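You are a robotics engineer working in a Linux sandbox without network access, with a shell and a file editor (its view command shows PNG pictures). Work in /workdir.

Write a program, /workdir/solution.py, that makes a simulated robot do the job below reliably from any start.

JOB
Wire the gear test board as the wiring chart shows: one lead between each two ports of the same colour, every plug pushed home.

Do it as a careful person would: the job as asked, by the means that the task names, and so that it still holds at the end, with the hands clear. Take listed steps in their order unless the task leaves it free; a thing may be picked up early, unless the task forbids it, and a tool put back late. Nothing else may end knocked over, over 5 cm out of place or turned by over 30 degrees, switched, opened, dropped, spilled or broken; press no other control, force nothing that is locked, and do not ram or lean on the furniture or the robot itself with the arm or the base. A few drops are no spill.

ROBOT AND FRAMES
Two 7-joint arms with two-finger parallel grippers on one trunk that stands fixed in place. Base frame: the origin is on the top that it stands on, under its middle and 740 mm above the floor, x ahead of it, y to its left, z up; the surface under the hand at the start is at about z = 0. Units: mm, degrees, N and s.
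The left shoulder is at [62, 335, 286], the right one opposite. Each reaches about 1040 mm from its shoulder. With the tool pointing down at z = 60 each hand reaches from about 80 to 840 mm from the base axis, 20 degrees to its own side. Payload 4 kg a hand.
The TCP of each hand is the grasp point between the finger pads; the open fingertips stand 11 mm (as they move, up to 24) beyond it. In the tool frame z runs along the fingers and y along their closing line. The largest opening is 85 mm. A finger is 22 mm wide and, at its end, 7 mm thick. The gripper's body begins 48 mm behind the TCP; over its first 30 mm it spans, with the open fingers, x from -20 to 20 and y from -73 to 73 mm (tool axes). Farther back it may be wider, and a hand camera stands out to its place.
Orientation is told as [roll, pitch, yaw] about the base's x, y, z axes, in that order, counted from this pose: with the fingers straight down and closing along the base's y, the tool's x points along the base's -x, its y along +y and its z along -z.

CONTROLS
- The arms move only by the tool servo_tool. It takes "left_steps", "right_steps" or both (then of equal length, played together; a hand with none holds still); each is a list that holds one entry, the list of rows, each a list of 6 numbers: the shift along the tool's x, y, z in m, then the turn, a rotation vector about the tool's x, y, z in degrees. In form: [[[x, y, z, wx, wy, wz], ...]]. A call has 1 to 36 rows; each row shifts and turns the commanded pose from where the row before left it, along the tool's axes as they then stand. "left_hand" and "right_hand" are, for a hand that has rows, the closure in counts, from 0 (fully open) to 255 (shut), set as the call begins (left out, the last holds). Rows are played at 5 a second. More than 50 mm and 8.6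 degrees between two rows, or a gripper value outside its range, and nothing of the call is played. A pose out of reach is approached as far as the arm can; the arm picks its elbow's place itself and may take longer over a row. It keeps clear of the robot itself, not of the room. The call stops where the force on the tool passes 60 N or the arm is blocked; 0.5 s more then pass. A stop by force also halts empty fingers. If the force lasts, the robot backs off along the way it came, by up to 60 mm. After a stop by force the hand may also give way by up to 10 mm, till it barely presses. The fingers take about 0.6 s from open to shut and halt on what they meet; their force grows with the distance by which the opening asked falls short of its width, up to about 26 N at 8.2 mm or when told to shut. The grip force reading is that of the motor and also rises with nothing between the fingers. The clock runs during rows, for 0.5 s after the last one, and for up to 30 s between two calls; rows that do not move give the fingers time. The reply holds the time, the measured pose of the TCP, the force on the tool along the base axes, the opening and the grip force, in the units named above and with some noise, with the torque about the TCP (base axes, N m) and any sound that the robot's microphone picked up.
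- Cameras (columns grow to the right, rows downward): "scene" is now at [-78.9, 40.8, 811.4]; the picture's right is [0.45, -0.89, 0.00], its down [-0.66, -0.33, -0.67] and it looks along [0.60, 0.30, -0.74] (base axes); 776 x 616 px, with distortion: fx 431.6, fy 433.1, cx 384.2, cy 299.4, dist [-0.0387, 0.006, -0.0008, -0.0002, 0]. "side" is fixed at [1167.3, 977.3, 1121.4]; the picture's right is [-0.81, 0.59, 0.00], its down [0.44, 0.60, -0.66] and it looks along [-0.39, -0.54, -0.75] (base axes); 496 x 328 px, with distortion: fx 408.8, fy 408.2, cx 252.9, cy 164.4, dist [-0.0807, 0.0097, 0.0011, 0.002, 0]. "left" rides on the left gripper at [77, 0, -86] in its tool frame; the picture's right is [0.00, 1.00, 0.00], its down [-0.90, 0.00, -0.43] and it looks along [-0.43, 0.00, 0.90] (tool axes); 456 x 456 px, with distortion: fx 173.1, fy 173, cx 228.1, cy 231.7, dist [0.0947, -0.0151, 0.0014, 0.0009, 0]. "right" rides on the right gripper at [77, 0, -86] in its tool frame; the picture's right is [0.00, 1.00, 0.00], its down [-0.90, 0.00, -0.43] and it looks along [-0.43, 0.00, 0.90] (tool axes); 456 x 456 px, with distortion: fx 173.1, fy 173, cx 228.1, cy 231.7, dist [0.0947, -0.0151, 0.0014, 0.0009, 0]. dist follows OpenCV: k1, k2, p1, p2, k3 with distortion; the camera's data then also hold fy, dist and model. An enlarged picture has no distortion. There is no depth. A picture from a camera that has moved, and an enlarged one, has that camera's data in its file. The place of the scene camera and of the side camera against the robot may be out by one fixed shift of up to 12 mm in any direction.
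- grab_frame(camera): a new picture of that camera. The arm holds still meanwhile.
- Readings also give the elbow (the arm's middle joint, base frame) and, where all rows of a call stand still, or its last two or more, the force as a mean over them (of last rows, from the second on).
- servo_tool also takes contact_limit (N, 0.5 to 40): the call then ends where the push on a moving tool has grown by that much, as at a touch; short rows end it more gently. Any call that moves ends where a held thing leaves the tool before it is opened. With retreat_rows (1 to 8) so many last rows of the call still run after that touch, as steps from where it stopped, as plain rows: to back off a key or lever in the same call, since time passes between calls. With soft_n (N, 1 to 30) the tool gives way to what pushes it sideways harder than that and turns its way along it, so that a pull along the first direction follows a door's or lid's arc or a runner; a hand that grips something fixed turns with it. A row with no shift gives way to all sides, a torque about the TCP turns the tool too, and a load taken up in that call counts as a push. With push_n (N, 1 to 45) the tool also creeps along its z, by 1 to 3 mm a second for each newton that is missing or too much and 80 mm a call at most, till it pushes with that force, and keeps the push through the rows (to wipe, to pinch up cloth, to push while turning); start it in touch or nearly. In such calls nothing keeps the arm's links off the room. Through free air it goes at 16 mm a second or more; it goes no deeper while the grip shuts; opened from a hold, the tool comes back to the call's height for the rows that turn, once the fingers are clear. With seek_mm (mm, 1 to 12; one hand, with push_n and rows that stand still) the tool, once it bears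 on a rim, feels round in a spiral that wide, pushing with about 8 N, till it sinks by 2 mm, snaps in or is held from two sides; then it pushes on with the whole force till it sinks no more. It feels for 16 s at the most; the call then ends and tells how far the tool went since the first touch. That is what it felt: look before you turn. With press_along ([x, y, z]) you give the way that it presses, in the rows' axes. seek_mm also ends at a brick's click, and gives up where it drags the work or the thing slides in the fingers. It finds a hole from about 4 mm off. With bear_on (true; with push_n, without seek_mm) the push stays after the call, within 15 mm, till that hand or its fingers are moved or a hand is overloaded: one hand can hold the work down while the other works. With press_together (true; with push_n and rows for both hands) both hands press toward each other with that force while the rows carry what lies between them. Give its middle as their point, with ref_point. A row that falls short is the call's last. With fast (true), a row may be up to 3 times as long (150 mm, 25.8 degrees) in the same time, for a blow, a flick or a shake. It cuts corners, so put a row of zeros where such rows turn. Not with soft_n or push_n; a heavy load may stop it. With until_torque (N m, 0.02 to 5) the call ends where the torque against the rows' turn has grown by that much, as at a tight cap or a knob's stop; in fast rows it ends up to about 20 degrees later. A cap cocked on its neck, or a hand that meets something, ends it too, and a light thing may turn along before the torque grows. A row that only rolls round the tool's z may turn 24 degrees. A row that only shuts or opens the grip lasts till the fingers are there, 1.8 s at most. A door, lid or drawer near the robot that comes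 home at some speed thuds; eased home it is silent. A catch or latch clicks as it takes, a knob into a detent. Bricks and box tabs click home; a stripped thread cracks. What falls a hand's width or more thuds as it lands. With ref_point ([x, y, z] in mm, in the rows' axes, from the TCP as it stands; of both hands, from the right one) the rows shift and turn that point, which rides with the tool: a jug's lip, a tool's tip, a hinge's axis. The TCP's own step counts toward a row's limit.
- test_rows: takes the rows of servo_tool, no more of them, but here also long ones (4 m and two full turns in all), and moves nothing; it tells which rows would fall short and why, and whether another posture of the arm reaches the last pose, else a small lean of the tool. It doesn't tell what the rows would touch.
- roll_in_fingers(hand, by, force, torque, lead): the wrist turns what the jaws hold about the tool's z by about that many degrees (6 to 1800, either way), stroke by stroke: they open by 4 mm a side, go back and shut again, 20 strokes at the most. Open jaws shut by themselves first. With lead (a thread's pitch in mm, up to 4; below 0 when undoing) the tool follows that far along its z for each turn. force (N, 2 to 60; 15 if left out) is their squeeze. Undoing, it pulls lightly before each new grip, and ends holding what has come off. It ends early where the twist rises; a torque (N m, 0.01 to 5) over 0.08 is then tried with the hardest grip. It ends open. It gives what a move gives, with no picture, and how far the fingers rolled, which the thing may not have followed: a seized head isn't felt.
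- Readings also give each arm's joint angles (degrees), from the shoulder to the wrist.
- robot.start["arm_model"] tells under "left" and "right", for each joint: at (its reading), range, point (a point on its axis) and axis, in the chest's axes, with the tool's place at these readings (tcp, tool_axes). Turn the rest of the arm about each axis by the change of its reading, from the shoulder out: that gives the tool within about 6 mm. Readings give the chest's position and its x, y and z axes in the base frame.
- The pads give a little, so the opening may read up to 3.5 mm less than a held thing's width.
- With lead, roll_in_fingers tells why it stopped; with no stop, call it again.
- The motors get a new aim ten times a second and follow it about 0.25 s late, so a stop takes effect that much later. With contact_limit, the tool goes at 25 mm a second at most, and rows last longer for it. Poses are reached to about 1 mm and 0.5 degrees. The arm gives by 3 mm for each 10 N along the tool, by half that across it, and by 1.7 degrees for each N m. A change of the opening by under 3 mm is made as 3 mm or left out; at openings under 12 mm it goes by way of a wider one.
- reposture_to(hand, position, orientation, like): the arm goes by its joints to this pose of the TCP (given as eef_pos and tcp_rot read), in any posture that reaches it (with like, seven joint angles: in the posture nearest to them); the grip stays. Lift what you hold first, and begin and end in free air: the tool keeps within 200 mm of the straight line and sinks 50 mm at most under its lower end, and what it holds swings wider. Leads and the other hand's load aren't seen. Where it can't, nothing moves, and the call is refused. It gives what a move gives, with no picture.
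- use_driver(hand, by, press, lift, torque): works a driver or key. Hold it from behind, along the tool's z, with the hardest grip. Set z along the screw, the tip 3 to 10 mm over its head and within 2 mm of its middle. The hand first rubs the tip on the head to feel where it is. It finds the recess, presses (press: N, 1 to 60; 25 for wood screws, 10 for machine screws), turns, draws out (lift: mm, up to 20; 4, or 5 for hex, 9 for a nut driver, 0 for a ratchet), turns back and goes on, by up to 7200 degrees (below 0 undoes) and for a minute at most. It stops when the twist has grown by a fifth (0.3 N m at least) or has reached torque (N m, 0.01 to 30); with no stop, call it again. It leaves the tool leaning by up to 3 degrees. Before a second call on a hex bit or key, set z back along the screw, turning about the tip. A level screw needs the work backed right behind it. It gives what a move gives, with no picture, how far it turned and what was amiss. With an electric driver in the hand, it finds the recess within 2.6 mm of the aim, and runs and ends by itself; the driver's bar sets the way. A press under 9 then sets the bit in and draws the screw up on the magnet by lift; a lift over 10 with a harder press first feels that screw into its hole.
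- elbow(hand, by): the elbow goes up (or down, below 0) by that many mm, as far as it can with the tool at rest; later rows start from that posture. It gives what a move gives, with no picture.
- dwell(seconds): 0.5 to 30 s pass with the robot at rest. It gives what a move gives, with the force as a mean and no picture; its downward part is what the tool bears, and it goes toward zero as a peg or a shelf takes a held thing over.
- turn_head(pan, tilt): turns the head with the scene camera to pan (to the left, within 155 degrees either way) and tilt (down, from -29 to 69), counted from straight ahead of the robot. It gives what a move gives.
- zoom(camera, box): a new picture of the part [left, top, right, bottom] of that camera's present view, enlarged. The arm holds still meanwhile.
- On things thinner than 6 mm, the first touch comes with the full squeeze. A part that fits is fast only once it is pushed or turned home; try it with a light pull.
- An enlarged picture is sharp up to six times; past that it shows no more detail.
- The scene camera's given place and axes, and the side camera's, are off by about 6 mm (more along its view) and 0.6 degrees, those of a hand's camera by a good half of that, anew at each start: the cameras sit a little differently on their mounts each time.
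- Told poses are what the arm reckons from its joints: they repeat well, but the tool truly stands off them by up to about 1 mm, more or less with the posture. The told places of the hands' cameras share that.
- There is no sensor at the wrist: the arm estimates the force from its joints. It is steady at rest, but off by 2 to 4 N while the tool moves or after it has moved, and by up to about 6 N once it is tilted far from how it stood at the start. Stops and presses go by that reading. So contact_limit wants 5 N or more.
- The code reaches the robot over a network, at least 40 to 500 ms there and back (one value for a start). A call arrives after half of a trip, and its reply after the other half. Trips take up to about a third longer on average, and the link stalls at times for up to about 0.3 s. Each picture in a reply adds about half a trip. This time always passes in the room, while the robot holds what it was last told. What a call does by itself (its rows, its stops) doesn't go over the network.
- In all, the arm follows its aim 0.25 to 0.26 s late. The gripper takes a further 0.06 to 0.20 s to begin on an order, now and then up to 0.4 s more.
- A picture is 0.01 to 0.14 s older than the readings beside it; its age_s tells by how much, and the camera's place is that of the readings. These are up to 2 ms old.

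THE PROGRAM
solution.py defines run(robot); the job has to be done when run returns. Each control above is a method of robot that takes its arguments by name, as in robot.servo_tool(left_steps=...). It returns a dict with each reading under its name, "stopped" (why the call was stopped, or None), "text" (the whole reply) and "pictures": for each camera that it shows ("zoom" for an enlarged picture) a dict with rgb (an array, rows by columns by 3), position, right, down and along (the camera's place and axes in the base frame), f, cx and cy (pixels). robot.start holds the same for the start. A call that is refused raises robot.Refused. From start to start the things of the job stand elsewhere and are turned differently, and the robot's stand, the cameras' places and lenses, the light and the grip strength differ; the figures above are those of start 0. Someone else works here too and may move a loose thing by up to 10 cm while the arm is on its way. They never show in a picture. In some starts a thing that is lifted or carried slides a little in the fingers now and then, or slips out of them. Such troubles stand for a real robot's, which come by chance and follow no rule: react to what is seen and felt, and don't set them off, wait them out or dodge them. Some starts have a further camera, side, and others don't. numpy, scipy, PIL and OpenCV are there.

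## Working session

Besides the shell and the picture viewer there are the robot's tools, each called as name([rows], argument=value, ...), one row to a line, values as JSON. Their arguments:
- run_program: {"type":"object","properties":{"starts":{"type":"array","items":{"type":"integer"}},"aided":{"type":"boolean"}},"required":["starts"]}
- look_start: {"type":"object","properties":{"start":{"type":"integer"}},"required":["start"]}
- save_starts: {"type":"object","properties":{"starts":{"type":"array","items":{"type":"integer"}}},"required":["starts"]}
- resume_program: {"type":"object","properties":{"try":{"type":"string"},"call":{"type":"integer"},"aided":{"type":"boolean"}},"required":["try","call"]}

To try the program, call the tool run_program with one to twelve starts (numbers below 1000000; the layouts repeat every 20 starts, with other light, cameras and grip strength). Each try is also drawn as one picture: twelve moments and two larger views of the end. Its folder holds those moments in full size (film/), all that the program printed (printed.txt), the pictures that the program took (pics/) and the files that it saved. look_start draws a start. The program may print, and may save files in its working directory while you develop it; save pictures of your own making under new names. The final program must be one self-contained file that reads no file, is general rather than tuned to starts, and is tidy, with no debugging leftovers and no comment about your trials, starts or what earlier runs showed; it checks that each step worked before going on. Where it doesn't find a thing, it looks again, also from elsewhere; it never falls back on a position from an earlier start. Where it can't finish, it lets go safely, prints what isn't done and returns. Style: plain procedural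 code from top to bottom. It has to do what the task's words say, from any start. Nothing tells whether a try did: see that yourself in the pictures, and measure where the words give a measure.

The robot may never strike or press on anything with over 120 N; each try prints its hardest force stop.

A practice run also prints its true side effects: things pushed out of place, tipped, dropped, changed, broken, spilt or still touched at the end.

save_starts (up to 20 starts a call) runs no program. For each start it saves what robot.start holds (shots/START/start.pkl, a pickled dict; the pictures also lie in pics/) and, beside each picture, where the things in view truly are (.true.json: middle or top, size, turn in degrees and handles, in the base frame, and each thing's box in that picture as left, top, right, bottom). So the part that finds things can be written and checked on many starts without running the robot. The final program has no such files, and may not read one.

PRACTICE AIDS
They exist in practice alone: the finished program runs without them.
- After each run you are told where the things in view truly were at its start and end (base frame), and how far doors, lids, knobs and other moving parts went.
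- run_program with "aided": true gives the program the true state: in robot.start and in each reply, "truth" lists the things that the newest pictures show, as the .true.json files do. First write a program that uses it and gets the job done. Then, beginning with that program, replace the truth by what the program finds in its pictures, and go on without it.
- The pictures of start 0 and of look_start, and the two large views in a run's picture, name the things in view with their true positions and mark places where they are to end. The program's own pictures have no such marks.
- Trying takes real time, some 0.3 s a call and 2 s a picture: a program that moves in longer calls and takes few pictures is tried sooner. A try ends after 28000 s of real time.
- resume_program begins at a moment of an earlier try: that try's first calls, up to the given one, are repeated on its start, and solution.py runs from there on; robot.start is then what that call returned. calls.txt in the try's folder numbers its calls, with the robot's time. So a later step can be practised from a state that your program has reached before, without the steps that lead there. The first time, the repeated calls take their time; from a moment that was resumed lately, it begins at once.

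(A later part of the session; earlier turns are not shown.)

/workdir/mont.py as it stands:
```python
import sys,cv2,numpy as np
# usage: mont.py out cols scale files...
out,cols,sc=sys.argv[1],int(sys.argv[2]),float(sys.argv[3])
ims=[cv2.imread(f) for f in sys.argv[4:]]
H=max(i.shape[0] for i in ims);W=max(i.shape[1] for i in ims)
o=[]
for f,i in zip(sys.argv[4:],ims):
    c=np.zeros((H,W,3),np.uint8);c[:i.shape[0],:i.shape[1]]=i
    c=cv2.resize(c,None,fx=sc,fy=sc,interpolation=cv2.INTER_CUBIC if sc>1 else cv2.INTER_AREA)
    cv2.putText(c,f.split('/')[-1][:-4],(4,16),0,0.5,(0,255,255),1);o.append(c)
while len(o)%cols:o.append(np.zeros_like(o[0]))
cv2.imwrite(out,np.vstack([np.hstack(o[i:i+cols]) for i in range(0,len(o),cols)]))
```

run_program(starts=[0,4])

```text
start 0: the program ran to its end; ended at 462 s after 287 calls; force stops 0; side effects: none; picture: runs/009_start0/film.png
truly, at the start (base frame, mm): gear lead middle [735.0, -34.0, 2.0]; white plug middle [643.0, -52.0, 6.0], turned 89.0 degrees; white plug middle [643.0, -13.0, 6.0], turned 89.0 degrees; gear lead middle [691.0, 133.0, 2.0]; white plug middle [622.0, 67.0, 6.0], turned 122.0 degrees; white plug middle [603.0, 101.0, 6.0], turned 122.0 degrees; gear lead middle [738.0, 180.0, 3.0]; white plug middle [645.0, 166.0, 6.0], turned 89.0 degrees; white plug middle [646.0, 204.0, 5.0], turned 86.0 degrees; gear lead middle [691.0, 272.0, 2.0]; white plug middle [598.0, 257.0, 6.0], turned 88.0 degrees; white plug middle [599.0, 295.0, 6.0], turned 88.0 degrees; gear lead middle [745.0, 365.0, 2.0]; white plug middle [656.0, 333.0, 6.0], turned 98.0 degrees; white plug middle [651.0, 370.0, 6.0], turned 98.0 degrees; gear lead middle [773.0, 441.0, 2.0]
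truly, at the end (base frame, mm): gear lead middle [658.0, -2.0, 15.0]; white plug middle [564.0, -27.0, 30.0], turned 90.0 degrees; white plug middle [571.0, 27.0, 29.0], turned 90.0 degrees; gear lead middle [655.0, 86.0, 16.0]; white plug middle [564.0, 60.0, 30.0], turned 90.0 degrees; white plug middle [564.0, 115.0, 30.0], turned 90.0 degrees; gear lead middle [738.0, 177.0, 2.0]; white plug middle [645.0, 163.0, 6.0], turned 82.0 degrees; white plug middle [646.0, 203.0, 6.0], turned 86.0 degrees; gear lead middle [691.0, 272.0, 2.0]; white plug middle [598.0, 257.0, 6.0], turned 88.0 degrees; white plug middle [599.0, 295.0, 6.0], turned 88.0 degrees; gear lead middle [745.0, 365.0, 2.0]; white plug middle [656.0, 333.0, 6.0], turned 98.0 degrees; white plug middle [651.0, 370.0, 6.0], turned 98.0 degrees; gear lead middle [773.0, 441.0, 2.0]
seated 3 setbacks 21 t 460.3

start 4: the program ran to its end; ended at 481 s after 322 calls; force stops 0; side effects: none; picture: runs/009_start4/film.png
truly, at the start (base frame, mm): gear lead middle [778.0, -34.0, 2.0]; white plug middle [685.0, -50.0, 6.0], turned 88.0 degrees; white plug middle [686.0, -12.0, 6.0], turned 88.0 degrees; gear lead middle [709.0, 15.0, 2.0]; white plug middle [613.0, 28.0, 6.0], turned 59.0 degrees; white plug middle [633.0, 60.0, 6.0], turned 59.0 degrees; gear lead middle [763.0, 245.0, 2.0]; white plug middle [674.0, 213.0, 6.0], turned 98.0 degrees; white plug middle [669.0, 251.0, 6.0], turned 98.0 degrees; gear lead middle [689.0, 174.0, 2.0]; white plug middle [595.0, 183.0, 6.0], turned 73.0 degrees; white plug middle [606.0, 219.0, 6.0], turned 73.0 degrees; gear lead middle [661.0, 291.0, 2.0]; white plug middle [570.0, 269.0, 6.0], turned 92.0 degrees; white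 plug middle [568.0, 307.0, 6.0], turned 92.0 degrees; gear lead middle [719.0, 342.0, 2.0]
truly, at the end (base frame, mm): gear lead middle [658.0, -81.0, 10.0]; white plug middle [518.0, -77.0, 30.0], turned 90.0 degrees; white plug middle [686.0, -10.0, 6.0], turned 88.0 degrees; gear lead middle [627.0, -6.0, 12.0]; white plug middle [518.0, 10.0, 30.0], turned 90.0 degrees; white plug middle [610.0, 82.0, 6.0], turned 17.0 degrees; gear lead middle [763.0, 245.0, 2.0]; white plug middle [674.0, 213.0, 6.0], turned 98.0 degrees; white plug middle [669.0, 251.0, 6.0], turned 98.0 degrees; gear lead middle [689.0, 174.0, 2.0]; white plug middle [595.0, 183.0, 6.0], turned 73.0 degrees; white plug middle [606.0, 219.0, 6.0], turned 73.0 degrees; gear lead middle [661.0, 291.0, 2.0]; white plug middle [570.0, 269.0, 6.0], turned 92.0 degrees; white plug middle [568.0, 307.0, 6.0], turned 92.0 degrees; gear lead middle [719.0, 342.0, 2.0]
seated 3 setbacks 21 t 479.5
```

```bash
cd /workdir; grep -v "^    " runs/009_start0/log.txt | cut -c1-330 | head -60; grep -v "^    " runs/009_start4/log.txt | cut -c1-330 | head -24
```

```text
calib left 24 [12, 13, 14, 15, 10, 11, 12, 13, 14, 15, 6, 7, 8, 9, 10, 11, 12, 6, 7, 8, 9, 4, 5, 6] [ 3.4000e-01  3.0000e-02  1.3000e-01 -9.1000e-01  3.1700e+00  3.8000e+00
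  5.4985e+02 -2.5440e+01  3.0010e+01  0.0000e+00] rms 0.11
calib right 10 [0, 1, 2, 0, 1, 2, 1, 2, 3, 4] [-4.0000e-02  8.0000e-02 -4.0000e-02 -2.2100e+00 -1.8000e-01 -1.9100e+00
  5.4949e+02 -2.7020e+01  2.9990e+01  3.0000e-02] rms 0.04
pairs [(0, 1), (2, 3), (4, 6), (5, 7), (8, 11), (9, 10), (12, 14), (13, 15)] [np.float32(0.05), np.float32(0.06), np.float32(0.03), np.float32(0.0), np.float32(0.08), np.float32(0.02), np.float32(0.01), np.float32(0.0)] next 0.21
SURVEY 1 shot 13 t 59.2 plugs 16 seated 0 minlike 1.2 leads [(6, 11, 0), (2, 3, 0), (0, 1, 1), (8, 9, 1), (4, 5, 1), (10, 15, 1), (7, 13, 1), (12, 14, 2)] tails [] gaps []
plan total 8.7 own 0.0 pair (2, 3)
wire 2 [624.  69.   6.] 33 {'cost': np.float64(-0.9411461973555209), 'hand': 'left', 'flip': 0, 'lean': 0, 'direct': np.True_}
close 14 [([-1.3, 0.1], 0, np.float64(1.46)), ([-21.2, 33.6], 0, np.float64(1.48))]
take {'cost': np.float64(0.0), 'station': 5, 'opening': 21.5, 'over': np.float64(0.0), 'beside': np.float64(0.0)} touch 0.0 floor 0.0 width 10.9
held 15 [(np.float64(-0.6999999999994841), 0.187), (np.float64(-1.1999999999998607), 0.121)] [-5.2  0.  19.5]
hole [-0.4 -0.6] 0.95
push 2 home [(np.float64(9.7), 2), (np.float64(9.1), 5), (np.float64(9.1), 7), (np.float64(8.9), 10), (np.float64(6.8), 10), (np.float64(6.3), 12), (np.float64(5.8), 15), (np.float64(5.3), 16), (np.float64(4.9), 18), (np.float64(2.6), 16)]
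check 2 16 1.2942032626494644
SURVEY 2 shot 19 t 101.3 plugs 15 seated 1 minlike 1.18 leads [(6, 8, 0), (7, 9, -4), (2, 3, -3), (4, 5, -3), (0, 1, -3), (11, 14, -3), (10, 12, -2)] tails [(3, 13, [4.0, 40.0])] gaps [(2, 2.0)]
wire 3 [597. 103.   6.] -7 {'cost': np.float64(-1.0), 'hand': 'left', 'flip': 0, 'lean': 0, 'direct': np.True_}
close 20 [([-0.6, -0.4], 4, np.float64(1.47))]
take {'cost': np.float64(0.0), 'station': 5, 'opening': 21.5, 'over': np.float64(0.0), 'beside': np.float64(0.0)} touch 0.3 floor 0.3 width 10.9
held 21 [(np.float64(0.6000000000005343), 0.184), (np.float64(0.10000000000015774), 0.121)] [-6.1 -0.  19.8]
hole [-0.2 -0.1] 0.95
push 3 home [(np.float64(8.9), 0), (np.float64(7.8), 2), (np.float64(7.2), 5), (np.float64(6.7), 6), (np.float64(5.3), 8), (np.float64(4.8), 10), (np.float64(4.3), 12), (np.float64(3.8), 15), (np.float64(0.5), 13)]
check 3 22 0.5502859470825179
SURVEY 3 shot 25 t 141.7 plugs 14 seated 2 minlike 1.2 leads [(7, 9, -4), (5, 10, -3), (0, 1, -3), (2, 3, -3), (4, 6, -3), (8, 11, -3), (12, 13, -2)] tails [] gaps [(2, 2.5), (3, 2.0)]
plan total 8.9 own 0.2 pair (0, 1)
wire 1 [644. -12.   6.] 0 {'cost': np.float64(-0.7), 'hand': 'right', 'flip': 0, 'lean': 0, 'direct': np.True_}
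close 26 [([-1.1, -1.0], 0, np.float64(1.49)), ([-1.7, -40.1], 0, np.float64(1.5))]
take {'cost': np.float64(0.0), 'station': 5, 'opening': 21.5, 'over': np.float64(0.0), 'beside': np.float64(0.0)} touch 0.2 floor 0.2 width 10.9
held 27 [(np.float64(5.258016244624741e-13), 0.192), (np.float64(-0.4999999999998508), 0.125)] [-5.   0.  18.6]
hole [-0.3 -0.7] 0.96
push 1 slipped [(np.float64(9.6), -1), (np.float64(8.8), 2), (np.float64(8.3), 4), (np.float64(8.4), 4), (np.float64(8.4), 5), (np.float64(8.4), 5), (np.float64(8.4), 5), (np.float64(8.4), 5), (np.float64(8.4), 5), (np.float64(8.4), 5), (np.float64(8.4), 5), (np.float64(8.4), 5), (np.float64(8.4), 5), (np.float64(8.4), 5), (np.f
check 1 28 7.975806723168311
SURVEY 4 shot 31 t 211.7 plugs 14 seated 2 minlike 1.03 leads [(0, 1, -4), (2, 3, -4), (6, 7, -3), (4, 5, -3), (9, 12, -3), (10, 11, -2), (8, 13, 5)] tails [] gaps [(1, 9.2), (2, 2.2), (3, 1.7)]
plan total 8.8 own 0.1 pair (0, 1)
wire 0 [637. -53.   6.] 36 {'cost': np.float64(-0.7), 'hand': 'right', 'flip': 0, 'lean': 0, 'direct': np.True_}
close 32 [([-1.4, -1.8], -3, np.float64(1.49))]
take {'cost': np.float64(0.0), 'station': 5, 'opening': 21.5, 'over': np.float64(0.0), 'beside': np.float64(0.0)} touch 0.1 floor 0.1 width 10.9
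held 33 [(np.float64(-0.09999999999947562), 0.199), (np.float64(-0.5999999999998522), 0.13)] [-4.9  0.  19.4]
hole [ 0.  -0.2] 0.89
push 0 home [(np.float64(9.7), 2), (np.float64(7.3), 4), (np.float64(5.8), 8), (np.float64(4.3), 10), (np.float64(1.1), 11)]
check 0 34 0.6181374089058167
SURVEY 5 shot 37 t 257.0 plugs 13 seated 3 minlike 1.02 leads [(6, 7, -4), (0, 1, -3), (2, 3, -3), (4, 5, -3), (8, 10, -2), (9, 11, -2)] tails [(1, 12, [6.0, 40.0])] gaps [(0, 2.0), (1, 9.2), (2, 2.2), (3, 1.5)]
wire 1 [567.  11.   6.] 6 {'cost': np.float64(3.383981542558659), 'hand': 'left', 'flip': 0, 'lean': 9, 'direct': False}
close 38 [([-0.2, 17.7], -5, np.float64(1.02))]
SURVEY 6 shot 41 t 267.1 plugs 13 seated 3 minlike 1.02 leads [(0, 1, -4), (6, 7, -3), (2, 3, -3), (9, 11, -3), (4, 5, -3), (8, 10, -2)] tails [(1, 12, [6.0, 40.0])] gaps [(0, 2.0), (1, 9.2), (2, 2.2), (3, 1.5)]
wire 1 [567.  12.   6.] 6 {'cost': np.float64(3.3777813978391844), 'hand': 'left', 'flip': 0, 'lean': 9, 'direct': False}
close 42 [([0.1, 17.6], -6, np.float64(1.01))]
SURVEY 7 shot 45 t 277.9 plugs 13 seated 3 minlike 1.02 leads [(7, 8, 0), (1, 3, -3), (4, 5, -3), (0, 2, -3), (6, 9, -2), (10, 11, -2)] tails [(1, 12, [6.0, 40.0])] gaps [(0, 1.7), (1, 8.9), (2, 2.0), (3, 1.2)]
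wire 1 [567.  11.   6.] 6 {'cost': np.float64(3.3841626559395372), 'hand': 'left', 'flip': 0, 'lean': 9, 'direct': False}
close 46 [([-0.2, 17.7], -6, np.float64(1.01))]
SURVEY 8 shot 49 t 288.7 plugs 13 seated 3 minlike 1.03 leads [(5, 7, -4), (0, 1, -3), (2, 3, -3), (8, 9, -3), (4, 6, -3), (10, 11, -2)] tails [(1, 12, [6.0, 40.0])] gaps [(0, 2.0), (1, 9.4), (2, 2.2), (3, 1.7)]
wire 1 [567.  11.   6.] 6 {'cost': np.float64(3.3780465207519463), 'hand': 'left', 'flip': 0, 'lean': 9, 'direct': False}
close 50 [([-1.8, 17.6], -6, np.float64(1.01))]
SURVEY 9 shot 53 t 299.5 plugs 13 seated 3 minlike 1.03 leads [(7, 8, -4), (6, 9, -3), (2, 3, -3), (0, 1, -3), (4, 5, -3), (10, 11, -2)] tails [(1, 12, [6.0, 40.0])] gaps [(0, 2.2), (1, 9.4), (2, 2.5), (3, 2.0)]
wire 1 [567.  11.   6.] 6 {'cost': np.float64(3.376736950064103), 'hand': 'left', 'flip': 0, 'lean': 9, 'direct': False}
close 54 [([0.1, 17.7], -6, np.float64(1.02))]
SURVEY 10 shot 57 t 310.4 plugs 13 seated 3 minlike 1.03 leads [(6, 7, 0), (2, 3, -3), (0, 1, -3), (4, 5, -3), (8, 11, -3), (9, 10, -2)] tails [(1, 12, [6.0, 40.0])] gaps [(0, 2.2), (1, 9.4), (2, 2.5), (3, 1.7)]
wire 1 [567.  12.   6.] 6 {'cost': np.float64(3.3761745167465635), 'hand': 'left', 'flip': 0, 'lean': 9, 'direct': False}
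close 58 [([-1.8, 17.6], -6, np.float64(1.01))]
SURVEY 11 shot 61 t 321.3 plugs 13 seated 3 minlike 1.02 leads [(2, 3, -4), (0, 1, -3), (6, 8, -3), (4, 5, -3), (9, 11, -3), (7, 10, -2)] tails [(1, 12, [6.0, 40.0])] gaps [(0, 2.0), (1, 9.4), (2, 2.2), (3, 1.7)]
wire 1 [567.  12.   6.] 6 {'cost': np.float64(3.3787327370207274), 'hand': 'left', 'flip': 0, 'lean': 9, 'direct': False}
calib left 24 [12, 13, 14, 15, 10, 11, 12, 13, 14, 15, 6, 7, 8, 9, 10, 11, 12, 6, 7, 8, 9, 4, 5, 6] [-2.8000e-01  1.4000e-01 -1.3000e-01 -1.4300e+00  1.2200e+00  2.6400e+00
  4.9947e+02 -7.7180e+01  3.0010e+01  2.0000e-02] rms 0.08
calib right 7 [1, 2, 3, 4, 1, 2, 3] [ 9.0000e-02  3.0000e-02  2.0000e-02 -2.1000e-01 -1.7200e+00  1.0480e+01
  5.0006e+02 -7.7080e+01  3.0020e+01 -5.0000e-02] rms 0.04
pairs [(0, 1), (2, 3), (4, 6), (5, 7), (8, 11), (9, 10), (12, 14), (13, 15)] [np.float32(0.04), np.float32(0.09), np.float32(0.05), np.float32(0.01), np.float32(0.08), np.float32(0.03), np.float32(0.03), np.float32(0.02)] next 0.21
SURVEY 1 shot 14 t 64.8 plugs 16 seated 0 minlike 1.31 leads [(0, 2, 0), (14, 15, 0), (6, 12, 0), (4, 9, 0), (10, 11, 0), (1, 3, 0), (5, 7, 0), (8, 13, 0)] tails [] gaps []
plan total 6.5 own 0.0 pair (2, 3)
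wire 2 [612.  27.   6.] -31 {'cost': np.float64(-0.7), 'hand': 'right', 'flip': 0, 'lean': 0, 'direct': np.True_}
close 15 [([20.8, 33.3], 1, np.float64(1.5)), ([1.0, 0.6], 1, np.float64(1.49))]
take {'cost': np.float64(0.0), 'station': 5, 'opening': 21.5, 'over': np.float64(0.0), 'beside': np.float64(0.0)} touch 0.0 floor 0.0 width 10.9
held 16 [(np.float64(-0.29999999999947846), 0.21), (np.float64(-1.2999999999998622), 0.127)] [-5.8 -0.  20. ]
hole [ 0.  -0.4] 0.94
push 2 slipped [(np.float64(9.4), 2), (np.float64(8.2), 5), (np.float64(8.1), 8), (np.float64(6.5), 8), (np.float64(6.1), 11), (np.float64(5.6), 11), (np.float64(5.5), 12), (np.float64(5.5), 12), (np.float64(5.5), 12), (np.float64(5.5), 12), (np.float64(5.5), 12), (np.float64(5.5), 12), (np.float64(5.5), 12), (np.float64(5.5), 1
check 2 17 4.843526058063823
SURVEY 2 shot 20 t 138.8 plugs 15 seated 0 minlike 1.17 leads [(8, 9, -4), (12, 13, -4), (0, 1, -4), (3, 6, -4), (7, 11, -4), (10, 14, -4), (4, 5, -4)] tails [] gaps [(2, 5.5)]
plan total 6.6 own 0.1 pair (0, 1)
wire 0 [684. -51.   6.] 0 {'cost': np.float64(-0.4539137203694196), 'hand': 'right', 'flip': 0, 'lean': 0, 'direct': np.True_}
close 21 [([2.8, 39.0], -1, np.float64(1.45)), ([1.3, 0.9], 0, np.float64(1.42))]
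take {'cost': np.float64(0.16), 'station': 7, 'opening': 21.5, 'over': np.float64(0.0), 'beside': np.float64(0.0)} touch 0.0 floor 0.0 width 10.9
held 22 [(np.float64(-0.3999999999994799), 0.213), (np.float64(-1.1999999999998607), 0.132)] [-6.6  0.  19.3]
hole [ 0.1 -0.2] 0.93
push 0 slipped [(np.float64(9.8), 1), (np.float64(8.9), 3), (np.float64(8.2), 4), (np.float64(7.5), 5), (np.float64(7.0), 5), (np.float64(6.5), 7), (np.float64(6.3), 8), (np.float64(6.1), 10), (np.float64(5.9), 12), (np.float64(5.7), 13), (np.float64(5.6), 14), (np.float64(5.5), 14), (np.float64(5.5), 14), (np.float64(5.5), 13),
check 0 23 4.820104990372439
SURVEY 3 shot 26 t 215.1 plugs 15 seated 0 minlike 0.94 leads [(7, 8, -4), (1, 5, -4), (2, 3, -4), (11, 13, -4), (4, 6, -3), (10, 12, -3), (9, 14, 4)] tails [] gaps [(0, 5.2), (2, 5.2)]
```

```bash
cd /workdir; awk '/^wire 2/{f=1} /^check 2/{exit} f' runs/009_start4/log.txt | cut -c1-215 | sed 's/np.float64//g' | head -26;  awk '/^wire 2/{f=1} /^check 2/{exit} f' runs/009_start0/log.txt | cut -c1-235 | sed 's/np.float64//g' | tail -17
```

```text
wire 2 [612.  27.   6.] -31 {'cost': (-0.7), 'hand': 'right', 'flip': 0, 'lean': 0, 'direct': np.True_}
    l 72.2 8 goal [549.3, 562.8, 340.0] [549.4, 561.7, 339.6] [0.2, 0.1, 179.9] F [0.5, -1.6, -1.0] op 85.0 q [-23.1, 32.6, 5.2, 55.7, -3.0, 91.8, 27.4] el [267.1, 424.0, 640.2] None []
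    r 75.3 11 goal [612.2, 27.3, 120.0] [611.9, 27.9, 118.8] [0.0, -0.1, 149.3] F [-2.3, 0.3, -0.9] op 42.9 q [32.8, 57.5, 0.0, 47.9, -0.1, 74.7, -63.4] el [361.2, -142.1, 512.0] None []
close 15 [([20.8, 33.3], 1, (1.5)), ([1.0, 0.6], 1, (1.49))]
    r 77.8 5 goal [617.6, 25.5, 41.8] [618.8, 26.0, 42.4] [-0.2, -0.1, 150.3] F [0.2, 0.0, 2.5] op 21.4 q [32.3, 62.7, 0.0, 51.1, -0.2, 66.1, -62.0] el [379.2, -135.0, 479.1] None []
    r 81.5 13 goal [617.6, 25.5, 19.8] [617.7, 25.9, 23.8] [-0.1, -0.1, 150.3] F [0.5, -1.2, 1.9] op 21.8 q [32.4, 64.0, 0.1, 51.8, -0.2, 64.1, -62.0] el [382.1, -131.9, 470.0] stopped in row 13 (right hand): the fo
    r 83.2 1 goal [617.6, 25.5, 24.9] [617.2, 25.1, 25.4] [0.1, 0.4, 150.3] F [0.3, -0.3, -0.4] op 21.4 q [32.7, 63.7, 0.4, 52.2, 0.0, 64.0, -62.3] el [379.8, -130.9, 472.1] None []
    r 84.9 3 goal [617.5, 25.3, 25.1] [617.7, 24.3, 25.5] [0.0, 0.4, 150.3] F [0.3, 0.7, -0.1] op 10.9 q [32.6, 63.7, 0.4, 52.2, 0.0, 64.0, -62.2] el [380.9, -130.8, 471.8] None []
take {'cost': (0.0), 'station': 5, 'opening': 21.5, 'over': (0.0), 'beside': (0.0)} touch 0.0 floor 0.0 width 10.9
    r 90.9 13 goal [536.9, 9.9, 75.0] [536.3, 9.3, 75.7] [0.1, 0.3, 179.9] F [-0.6, -0.1, -0.6] op 10.9 q [32.2, 50.1, -6.4, 73.4, 6.2, 56.7, -39.8] el [334.9, -163.0, 557.0] None []
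    r 92.9 5 goal [536.9, 9.9, 50.0] [537.0, 9.7, 49.5] [0.1, 0.3, 179.9] F [0.0, -0.9, 1.3] op 10.9 q [32.3, 52.2, -6.1, 74.2, 6.3, 53.7, -39.9] el [344.0, -157.0, 543.8] None []
held 16 [((-0.29999999999947846), 0.21), ((-1.2999999999998622), 0.127)] [-5.8 -0.  20. ]
hole [ 0.  -0.4] 0.94
    r 94.6 2 goal [530.4, 9.9, 50.0] [529.9, 9.7, 50.1] [-0.1, -0.1, 179.9] F [1.5, -0.1, 0.0] op 10.9 q [32.4, 51.7, -6.3, 75.3, 6.0, 53.3, -40.0] el [342.0, -158.1, 546.9] None []
    r 95.7 1 goal [527.5, 9.7, 49.7] [528.3, 9.5, 49.8] [0.2, -0.5, 179.9] F [3.2, -0.8, 0.0] op 10.9 q [32.4, 51.9, -6.3, 75.0, 6.0, 53.9, -40.0] el [342.1, -157.1, 545.8] None []
    r 96.7 1 goal [525.1, 9.7, 49.6] [527.1, 9.4, 50.1] [0.1, -0.3, 179.8] F [6.7, 0.4, -1.2] op 10.9 q [32.5, 51.6, -6.3, 75.7, 6.0, 53.3, -40.2] el [340.1, -158.0, 548.0] None []
    r 97.7 1 goal [522.2, 9.6, 49.4] [527.0, 9.3, 50.2] [0.0, -0.1, 179.7] F [9.5, 0.4, -1.4] op 10.9 q [32.6, 51.4, -6.2, 76.0, 6.0, 53.0, -40.4] el [340.1, -157.9, 549.2] None []
    r 98.7 1 goal [520.7, 9.4, 49.2] [525.4, 9.9, 49.2] [-0.2, -0.2, 179.5] F [9.8, 2.5, -2.0] op 10.9 q [32.5, 51.4, -6.3, 76.3, 5.8, 52.7, -40.5] el [340.1, -157.9, 549.2] None []
    r 99.7 1 goal [519.0, 9.4, 49.2] [525.0, 9.8, 49.4] [-0.3, 0.0, 179.5] F [12.1, 3.3, -4.0] op 10.9 q [32.6, 51.2, -6.3, 76.7, 5.8, 52.3, -40.6] el [339.1, -157.8, 549.9] None []
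    r 100.7 1 goal [517.5, 9.3, 49.0] [524.5, 9.9, 49.7] [0.1, -0.2, 179.6] F [12.5, 4.3, -4.1] op 10.9 q [32.8, 51.3, -6.1, 76.3, 6.0, 52.9, -40.6] el [339.2, -156.9, 549.1] None []
    r 101.8 1 goal [516.8, 9.3, 49.1] [524.4, 9.9, 49.7] [0.1, -0.1, 179.6] F [13.2, 4.3, -4.2] op 10.9 q [32.8, 51.3, -6.1, 76.4, 6.0, 52.8, -40.7] el [339.2, -156.9, 549.1] None []
    r 102.8 1 goal [516.4, 9.3, 49.0] [524.4, 9.9, 49.7] [0.1, -0.1, 179.6] F [13.1, 4.3, -4.2] op 10.9 q [32.8, 51.3, -6.1, 76.4, 6.0, 52.8, -40.7] el [339.2, -156.9, 549.1] None []
    r 103.8 1 goal [516.4, 9.3, 49.0] [524.4, 9.9, 49.7] [0.1, -0.1, 179.6] F [13.1, 4.3, -4.3] op 10.9 q [32.8, 51.3, -6.1, 76.4, 6.0, 52.8, -40.7] el [339.2, -156.9, 549.1] None []
    r 104.8 1 goal [516.4, 9.3, 49.0] [524.4, 9.9, 49.7] [0.1, -0.1, 179.6] F [13.1, 4.4, -4.2] op 10.9 q [32.8, 51.3, -6.1, 76.4, 6.0, 52.8, -40.7] el [339.2, -156.9, 549.1] None []
    r 105.9 1 goal [516.4, 9.3, 49.0] [524.4, 9.9, 49.7] [0.1, -0.1, 179.6] F [13.1, 4.3, -4.2] op 10.9 q [32.8, 51.3, -6.1, 76.4, 6.0, 52.8, -40.7] el [339.2, -156.9, 549.1] None []
    r 106.8 1 goal [516.4, 9.3, 49.0] [524.4, 9.9, 49.7] [0.1, -0.1, 179.6] F [13.1, 4.3, -4.2] op 10.9 q [32.8, 51.3, -6.1, 76.4, 6.0, 52.8, -40.7] el [339.2, -156.9, 549.1] None []
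hole [-0.4 -0.6] 0.95
    l 82.3 2 goal [579.6, 61.2, 49.5] [579.0, 61.4, 49.4] [0.3, 0.0, -179.9] F [1.6, 0.2, -0.4] op 10.9 q [26.7, 51.9, -0.8, 74.6, 0.5, 53.4, -27.5] el [357.9, 186.1, 546.0] None []
    l 83.3 1 goal [576.5, 61.3, 49.2] [577.8, 62.0, 49.6] [0.0, -0.5, -179.9] F [3.4, 0.8, 0.8] op 10.9 q [26.7, 52.1, -0.8, 74.0, 0.5, 54.4, -27.5] el [358.9, 185.9, 544.1] None []
    l 84.3 1 goal [574.4, 61.3, 49.1] [577.2, 61.3, 49.8] [0.1, -0.2, -179.9] F [6.1, 0.4, -0.5] op 10.9 q [26.9, 51.8, -0.7, 74.7, 0.5, 53.7, -27.7] el [357.0, 184.9, 545.9] None []
    l 85.2 1 goal [572.4, 61.4, 48.9] [577.2, 61.3, 49.8] [0.0, -0.1, -179.9] F [8.9, -0.3, -0.5] op 10.9 q [27.0, 51.8, -0.6, 74.7, 0.6, 53.7, -27.8] el [357.0, 184.9, 545.9] None []
    l 86.2 1 goal [571.0, 61.5, 48.7] [577.0, 61.3, 49.9] [0.1, 0.1, -179.8] F [11.8, -1.2, -2.1] op 10.9 q [27.0, 51.6, -0.6, 75.1, 0.6, 53.2, -27.9] el [356.1, 185.0, 547.0] None []
    l 87.2 1 goal [569.4, 61.6, 48.5] [574.9, 60.5, 49.7] [-0.1, -0.2, -179.7] F [11.9, -2.0, -3.3] op 10.9 q [27.2, 51.7, -0.5, 75.0, 0.5, 53.6, -28.2] el [356.0, 183.9, 547.0] None []
    l 88.2 1 goal [567.3, 61.6, 48.5] [574.4, 60.5, 49.8] [-0.1, 0.0, -179.6] F [13.6, -1.9, -3.4] op 10.9 q [27.3, 51.5, -0.5, 75.3, 0.5, 53.3, -28.3] el [355.0, 184.0, 548.0] None []
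    l 89.2 1 goal [565.9, 61.6, 48.4] [573.9, 60.6, 49.8] [0.1, -0.1, -179.8] F [17.0, -4.3, -5.7] op 10.9 q [27.1, 51.4, -0.7, 75.5, 0.5, 53.0, -28.0] el [354.9, 185.2, 548.0] None []
    l 90.1 1 goal [563.7, 61.7, 48.2] [573.4, 60.7, 49.9] [0.2, 0.0, -179.8] F [18.0, -4.6, -5.7] op 10.9 q [27.1, 51.3, -0.7, 75.8, 0.5, 52.7, -28.0] el [355.0, 185.1, 548.9] None []
    l 91.1 1 goal [562.7, 61.8, 48.1] [573.0, 60.8, 49.7] [0.2, 0.2, -179.8] F [19.2, -4.0, -4.6] op 10.9 q [27.1, 51.2, -0.7, 76.0, 0.5, 52.5, -28.1] el [353.9, 185.1, 549.0] None []
    l 92.1 1 goal [561.7, 61.8, 48.0] [570.7, 60.8, 49.5] [0.0, -0.2, -179.5] F [17.4, -4.6, -4.5] op 10.9 q [27.3, 51.2, -0.6, 76.0, 0.4, 53.0, -28.4] el [354.1, 184.0, 549.1] None ['heard: snap']
push 2 home [((9.7), 2), ((9.1), 5), ((9.1), 7), ((8.9), 10), ((6.8), 10), ((6.3), 12), ((5.8), 15), ((5.3), 16), ((4.9), 18), ((2.6), 
    l 93.2 2 goal [570.7, 61.2, 49.5] [570.3, 60.5, 49.6] [0.3, -0.1, 179.8] F [2.0, -2.3, -0.6] op 10.9 q [27.1, 51.1, -0.9, 76.4, 0.5, 52.5, -27.7] el [353.9, 185.9, 549.9] None []
    l 95.0 3 goal [570.7, 61.2, 49.5] [570.7, 61.7, 49.8] [0.3, -0.1, 179.8] F [1.9, -1.1, -0.3] op 21.6 q [27.0, 51.0, -0.9, 76.4, 0.5, 52.5, -27.6] el [353.9, 185.9, 549.9] None []
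    l 96.6 4 goal [570.7, 61.2, 120.0] [570.2, 62.0, 120.2] [0.3, 0.0, 179.8] F [2.3, -2.1, 0.3] op 21.6 q [27.0, 45.6, -0.9, 73.1, 0.4, 61.2, -27.6] el [330.2, 199.0, 581.0] None []
    l 98.1 1 goal [584.8, 61.6, 120.0] [585.4, 61.7, 119.6] [0.3, -0.1, 179.8] F [1.6, -0.6, -1.0] op 42.9 q [26.4, 47.3, -0.8, 69.6, 0.4, 63.1, -26.9] el [339.8, 198.1, 570.9] None []
```

View /workdir/runs/009_start0/s05.jpg

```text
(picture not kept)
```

```bash
cd /workdir; cat > shots.py <<'E'
import sys,glob,subprocess
# usage: shots.py run cols scale n...   (n = job.shots number)
run,cols,sc=sys.argv[1:4]
fs=sorted(glob.glob(f'runs/{run}/pics/*_zoom.png'),key=lambda f:int(f.split('/')[-1].split('_')[0]))
subprocess.run(['python','mont.py','v/m.png',cols,sc]+[fs[int(n)-1] if n.isdigit() else f'runs/{run}/{n}.jpg' for n in sys.argv[4:]])
E
ls runs/009_start0/pics | grep -c zoom.png; python shots.py 009_start0 3 1 14 15 16 21 27 c014
```

```text
117
```

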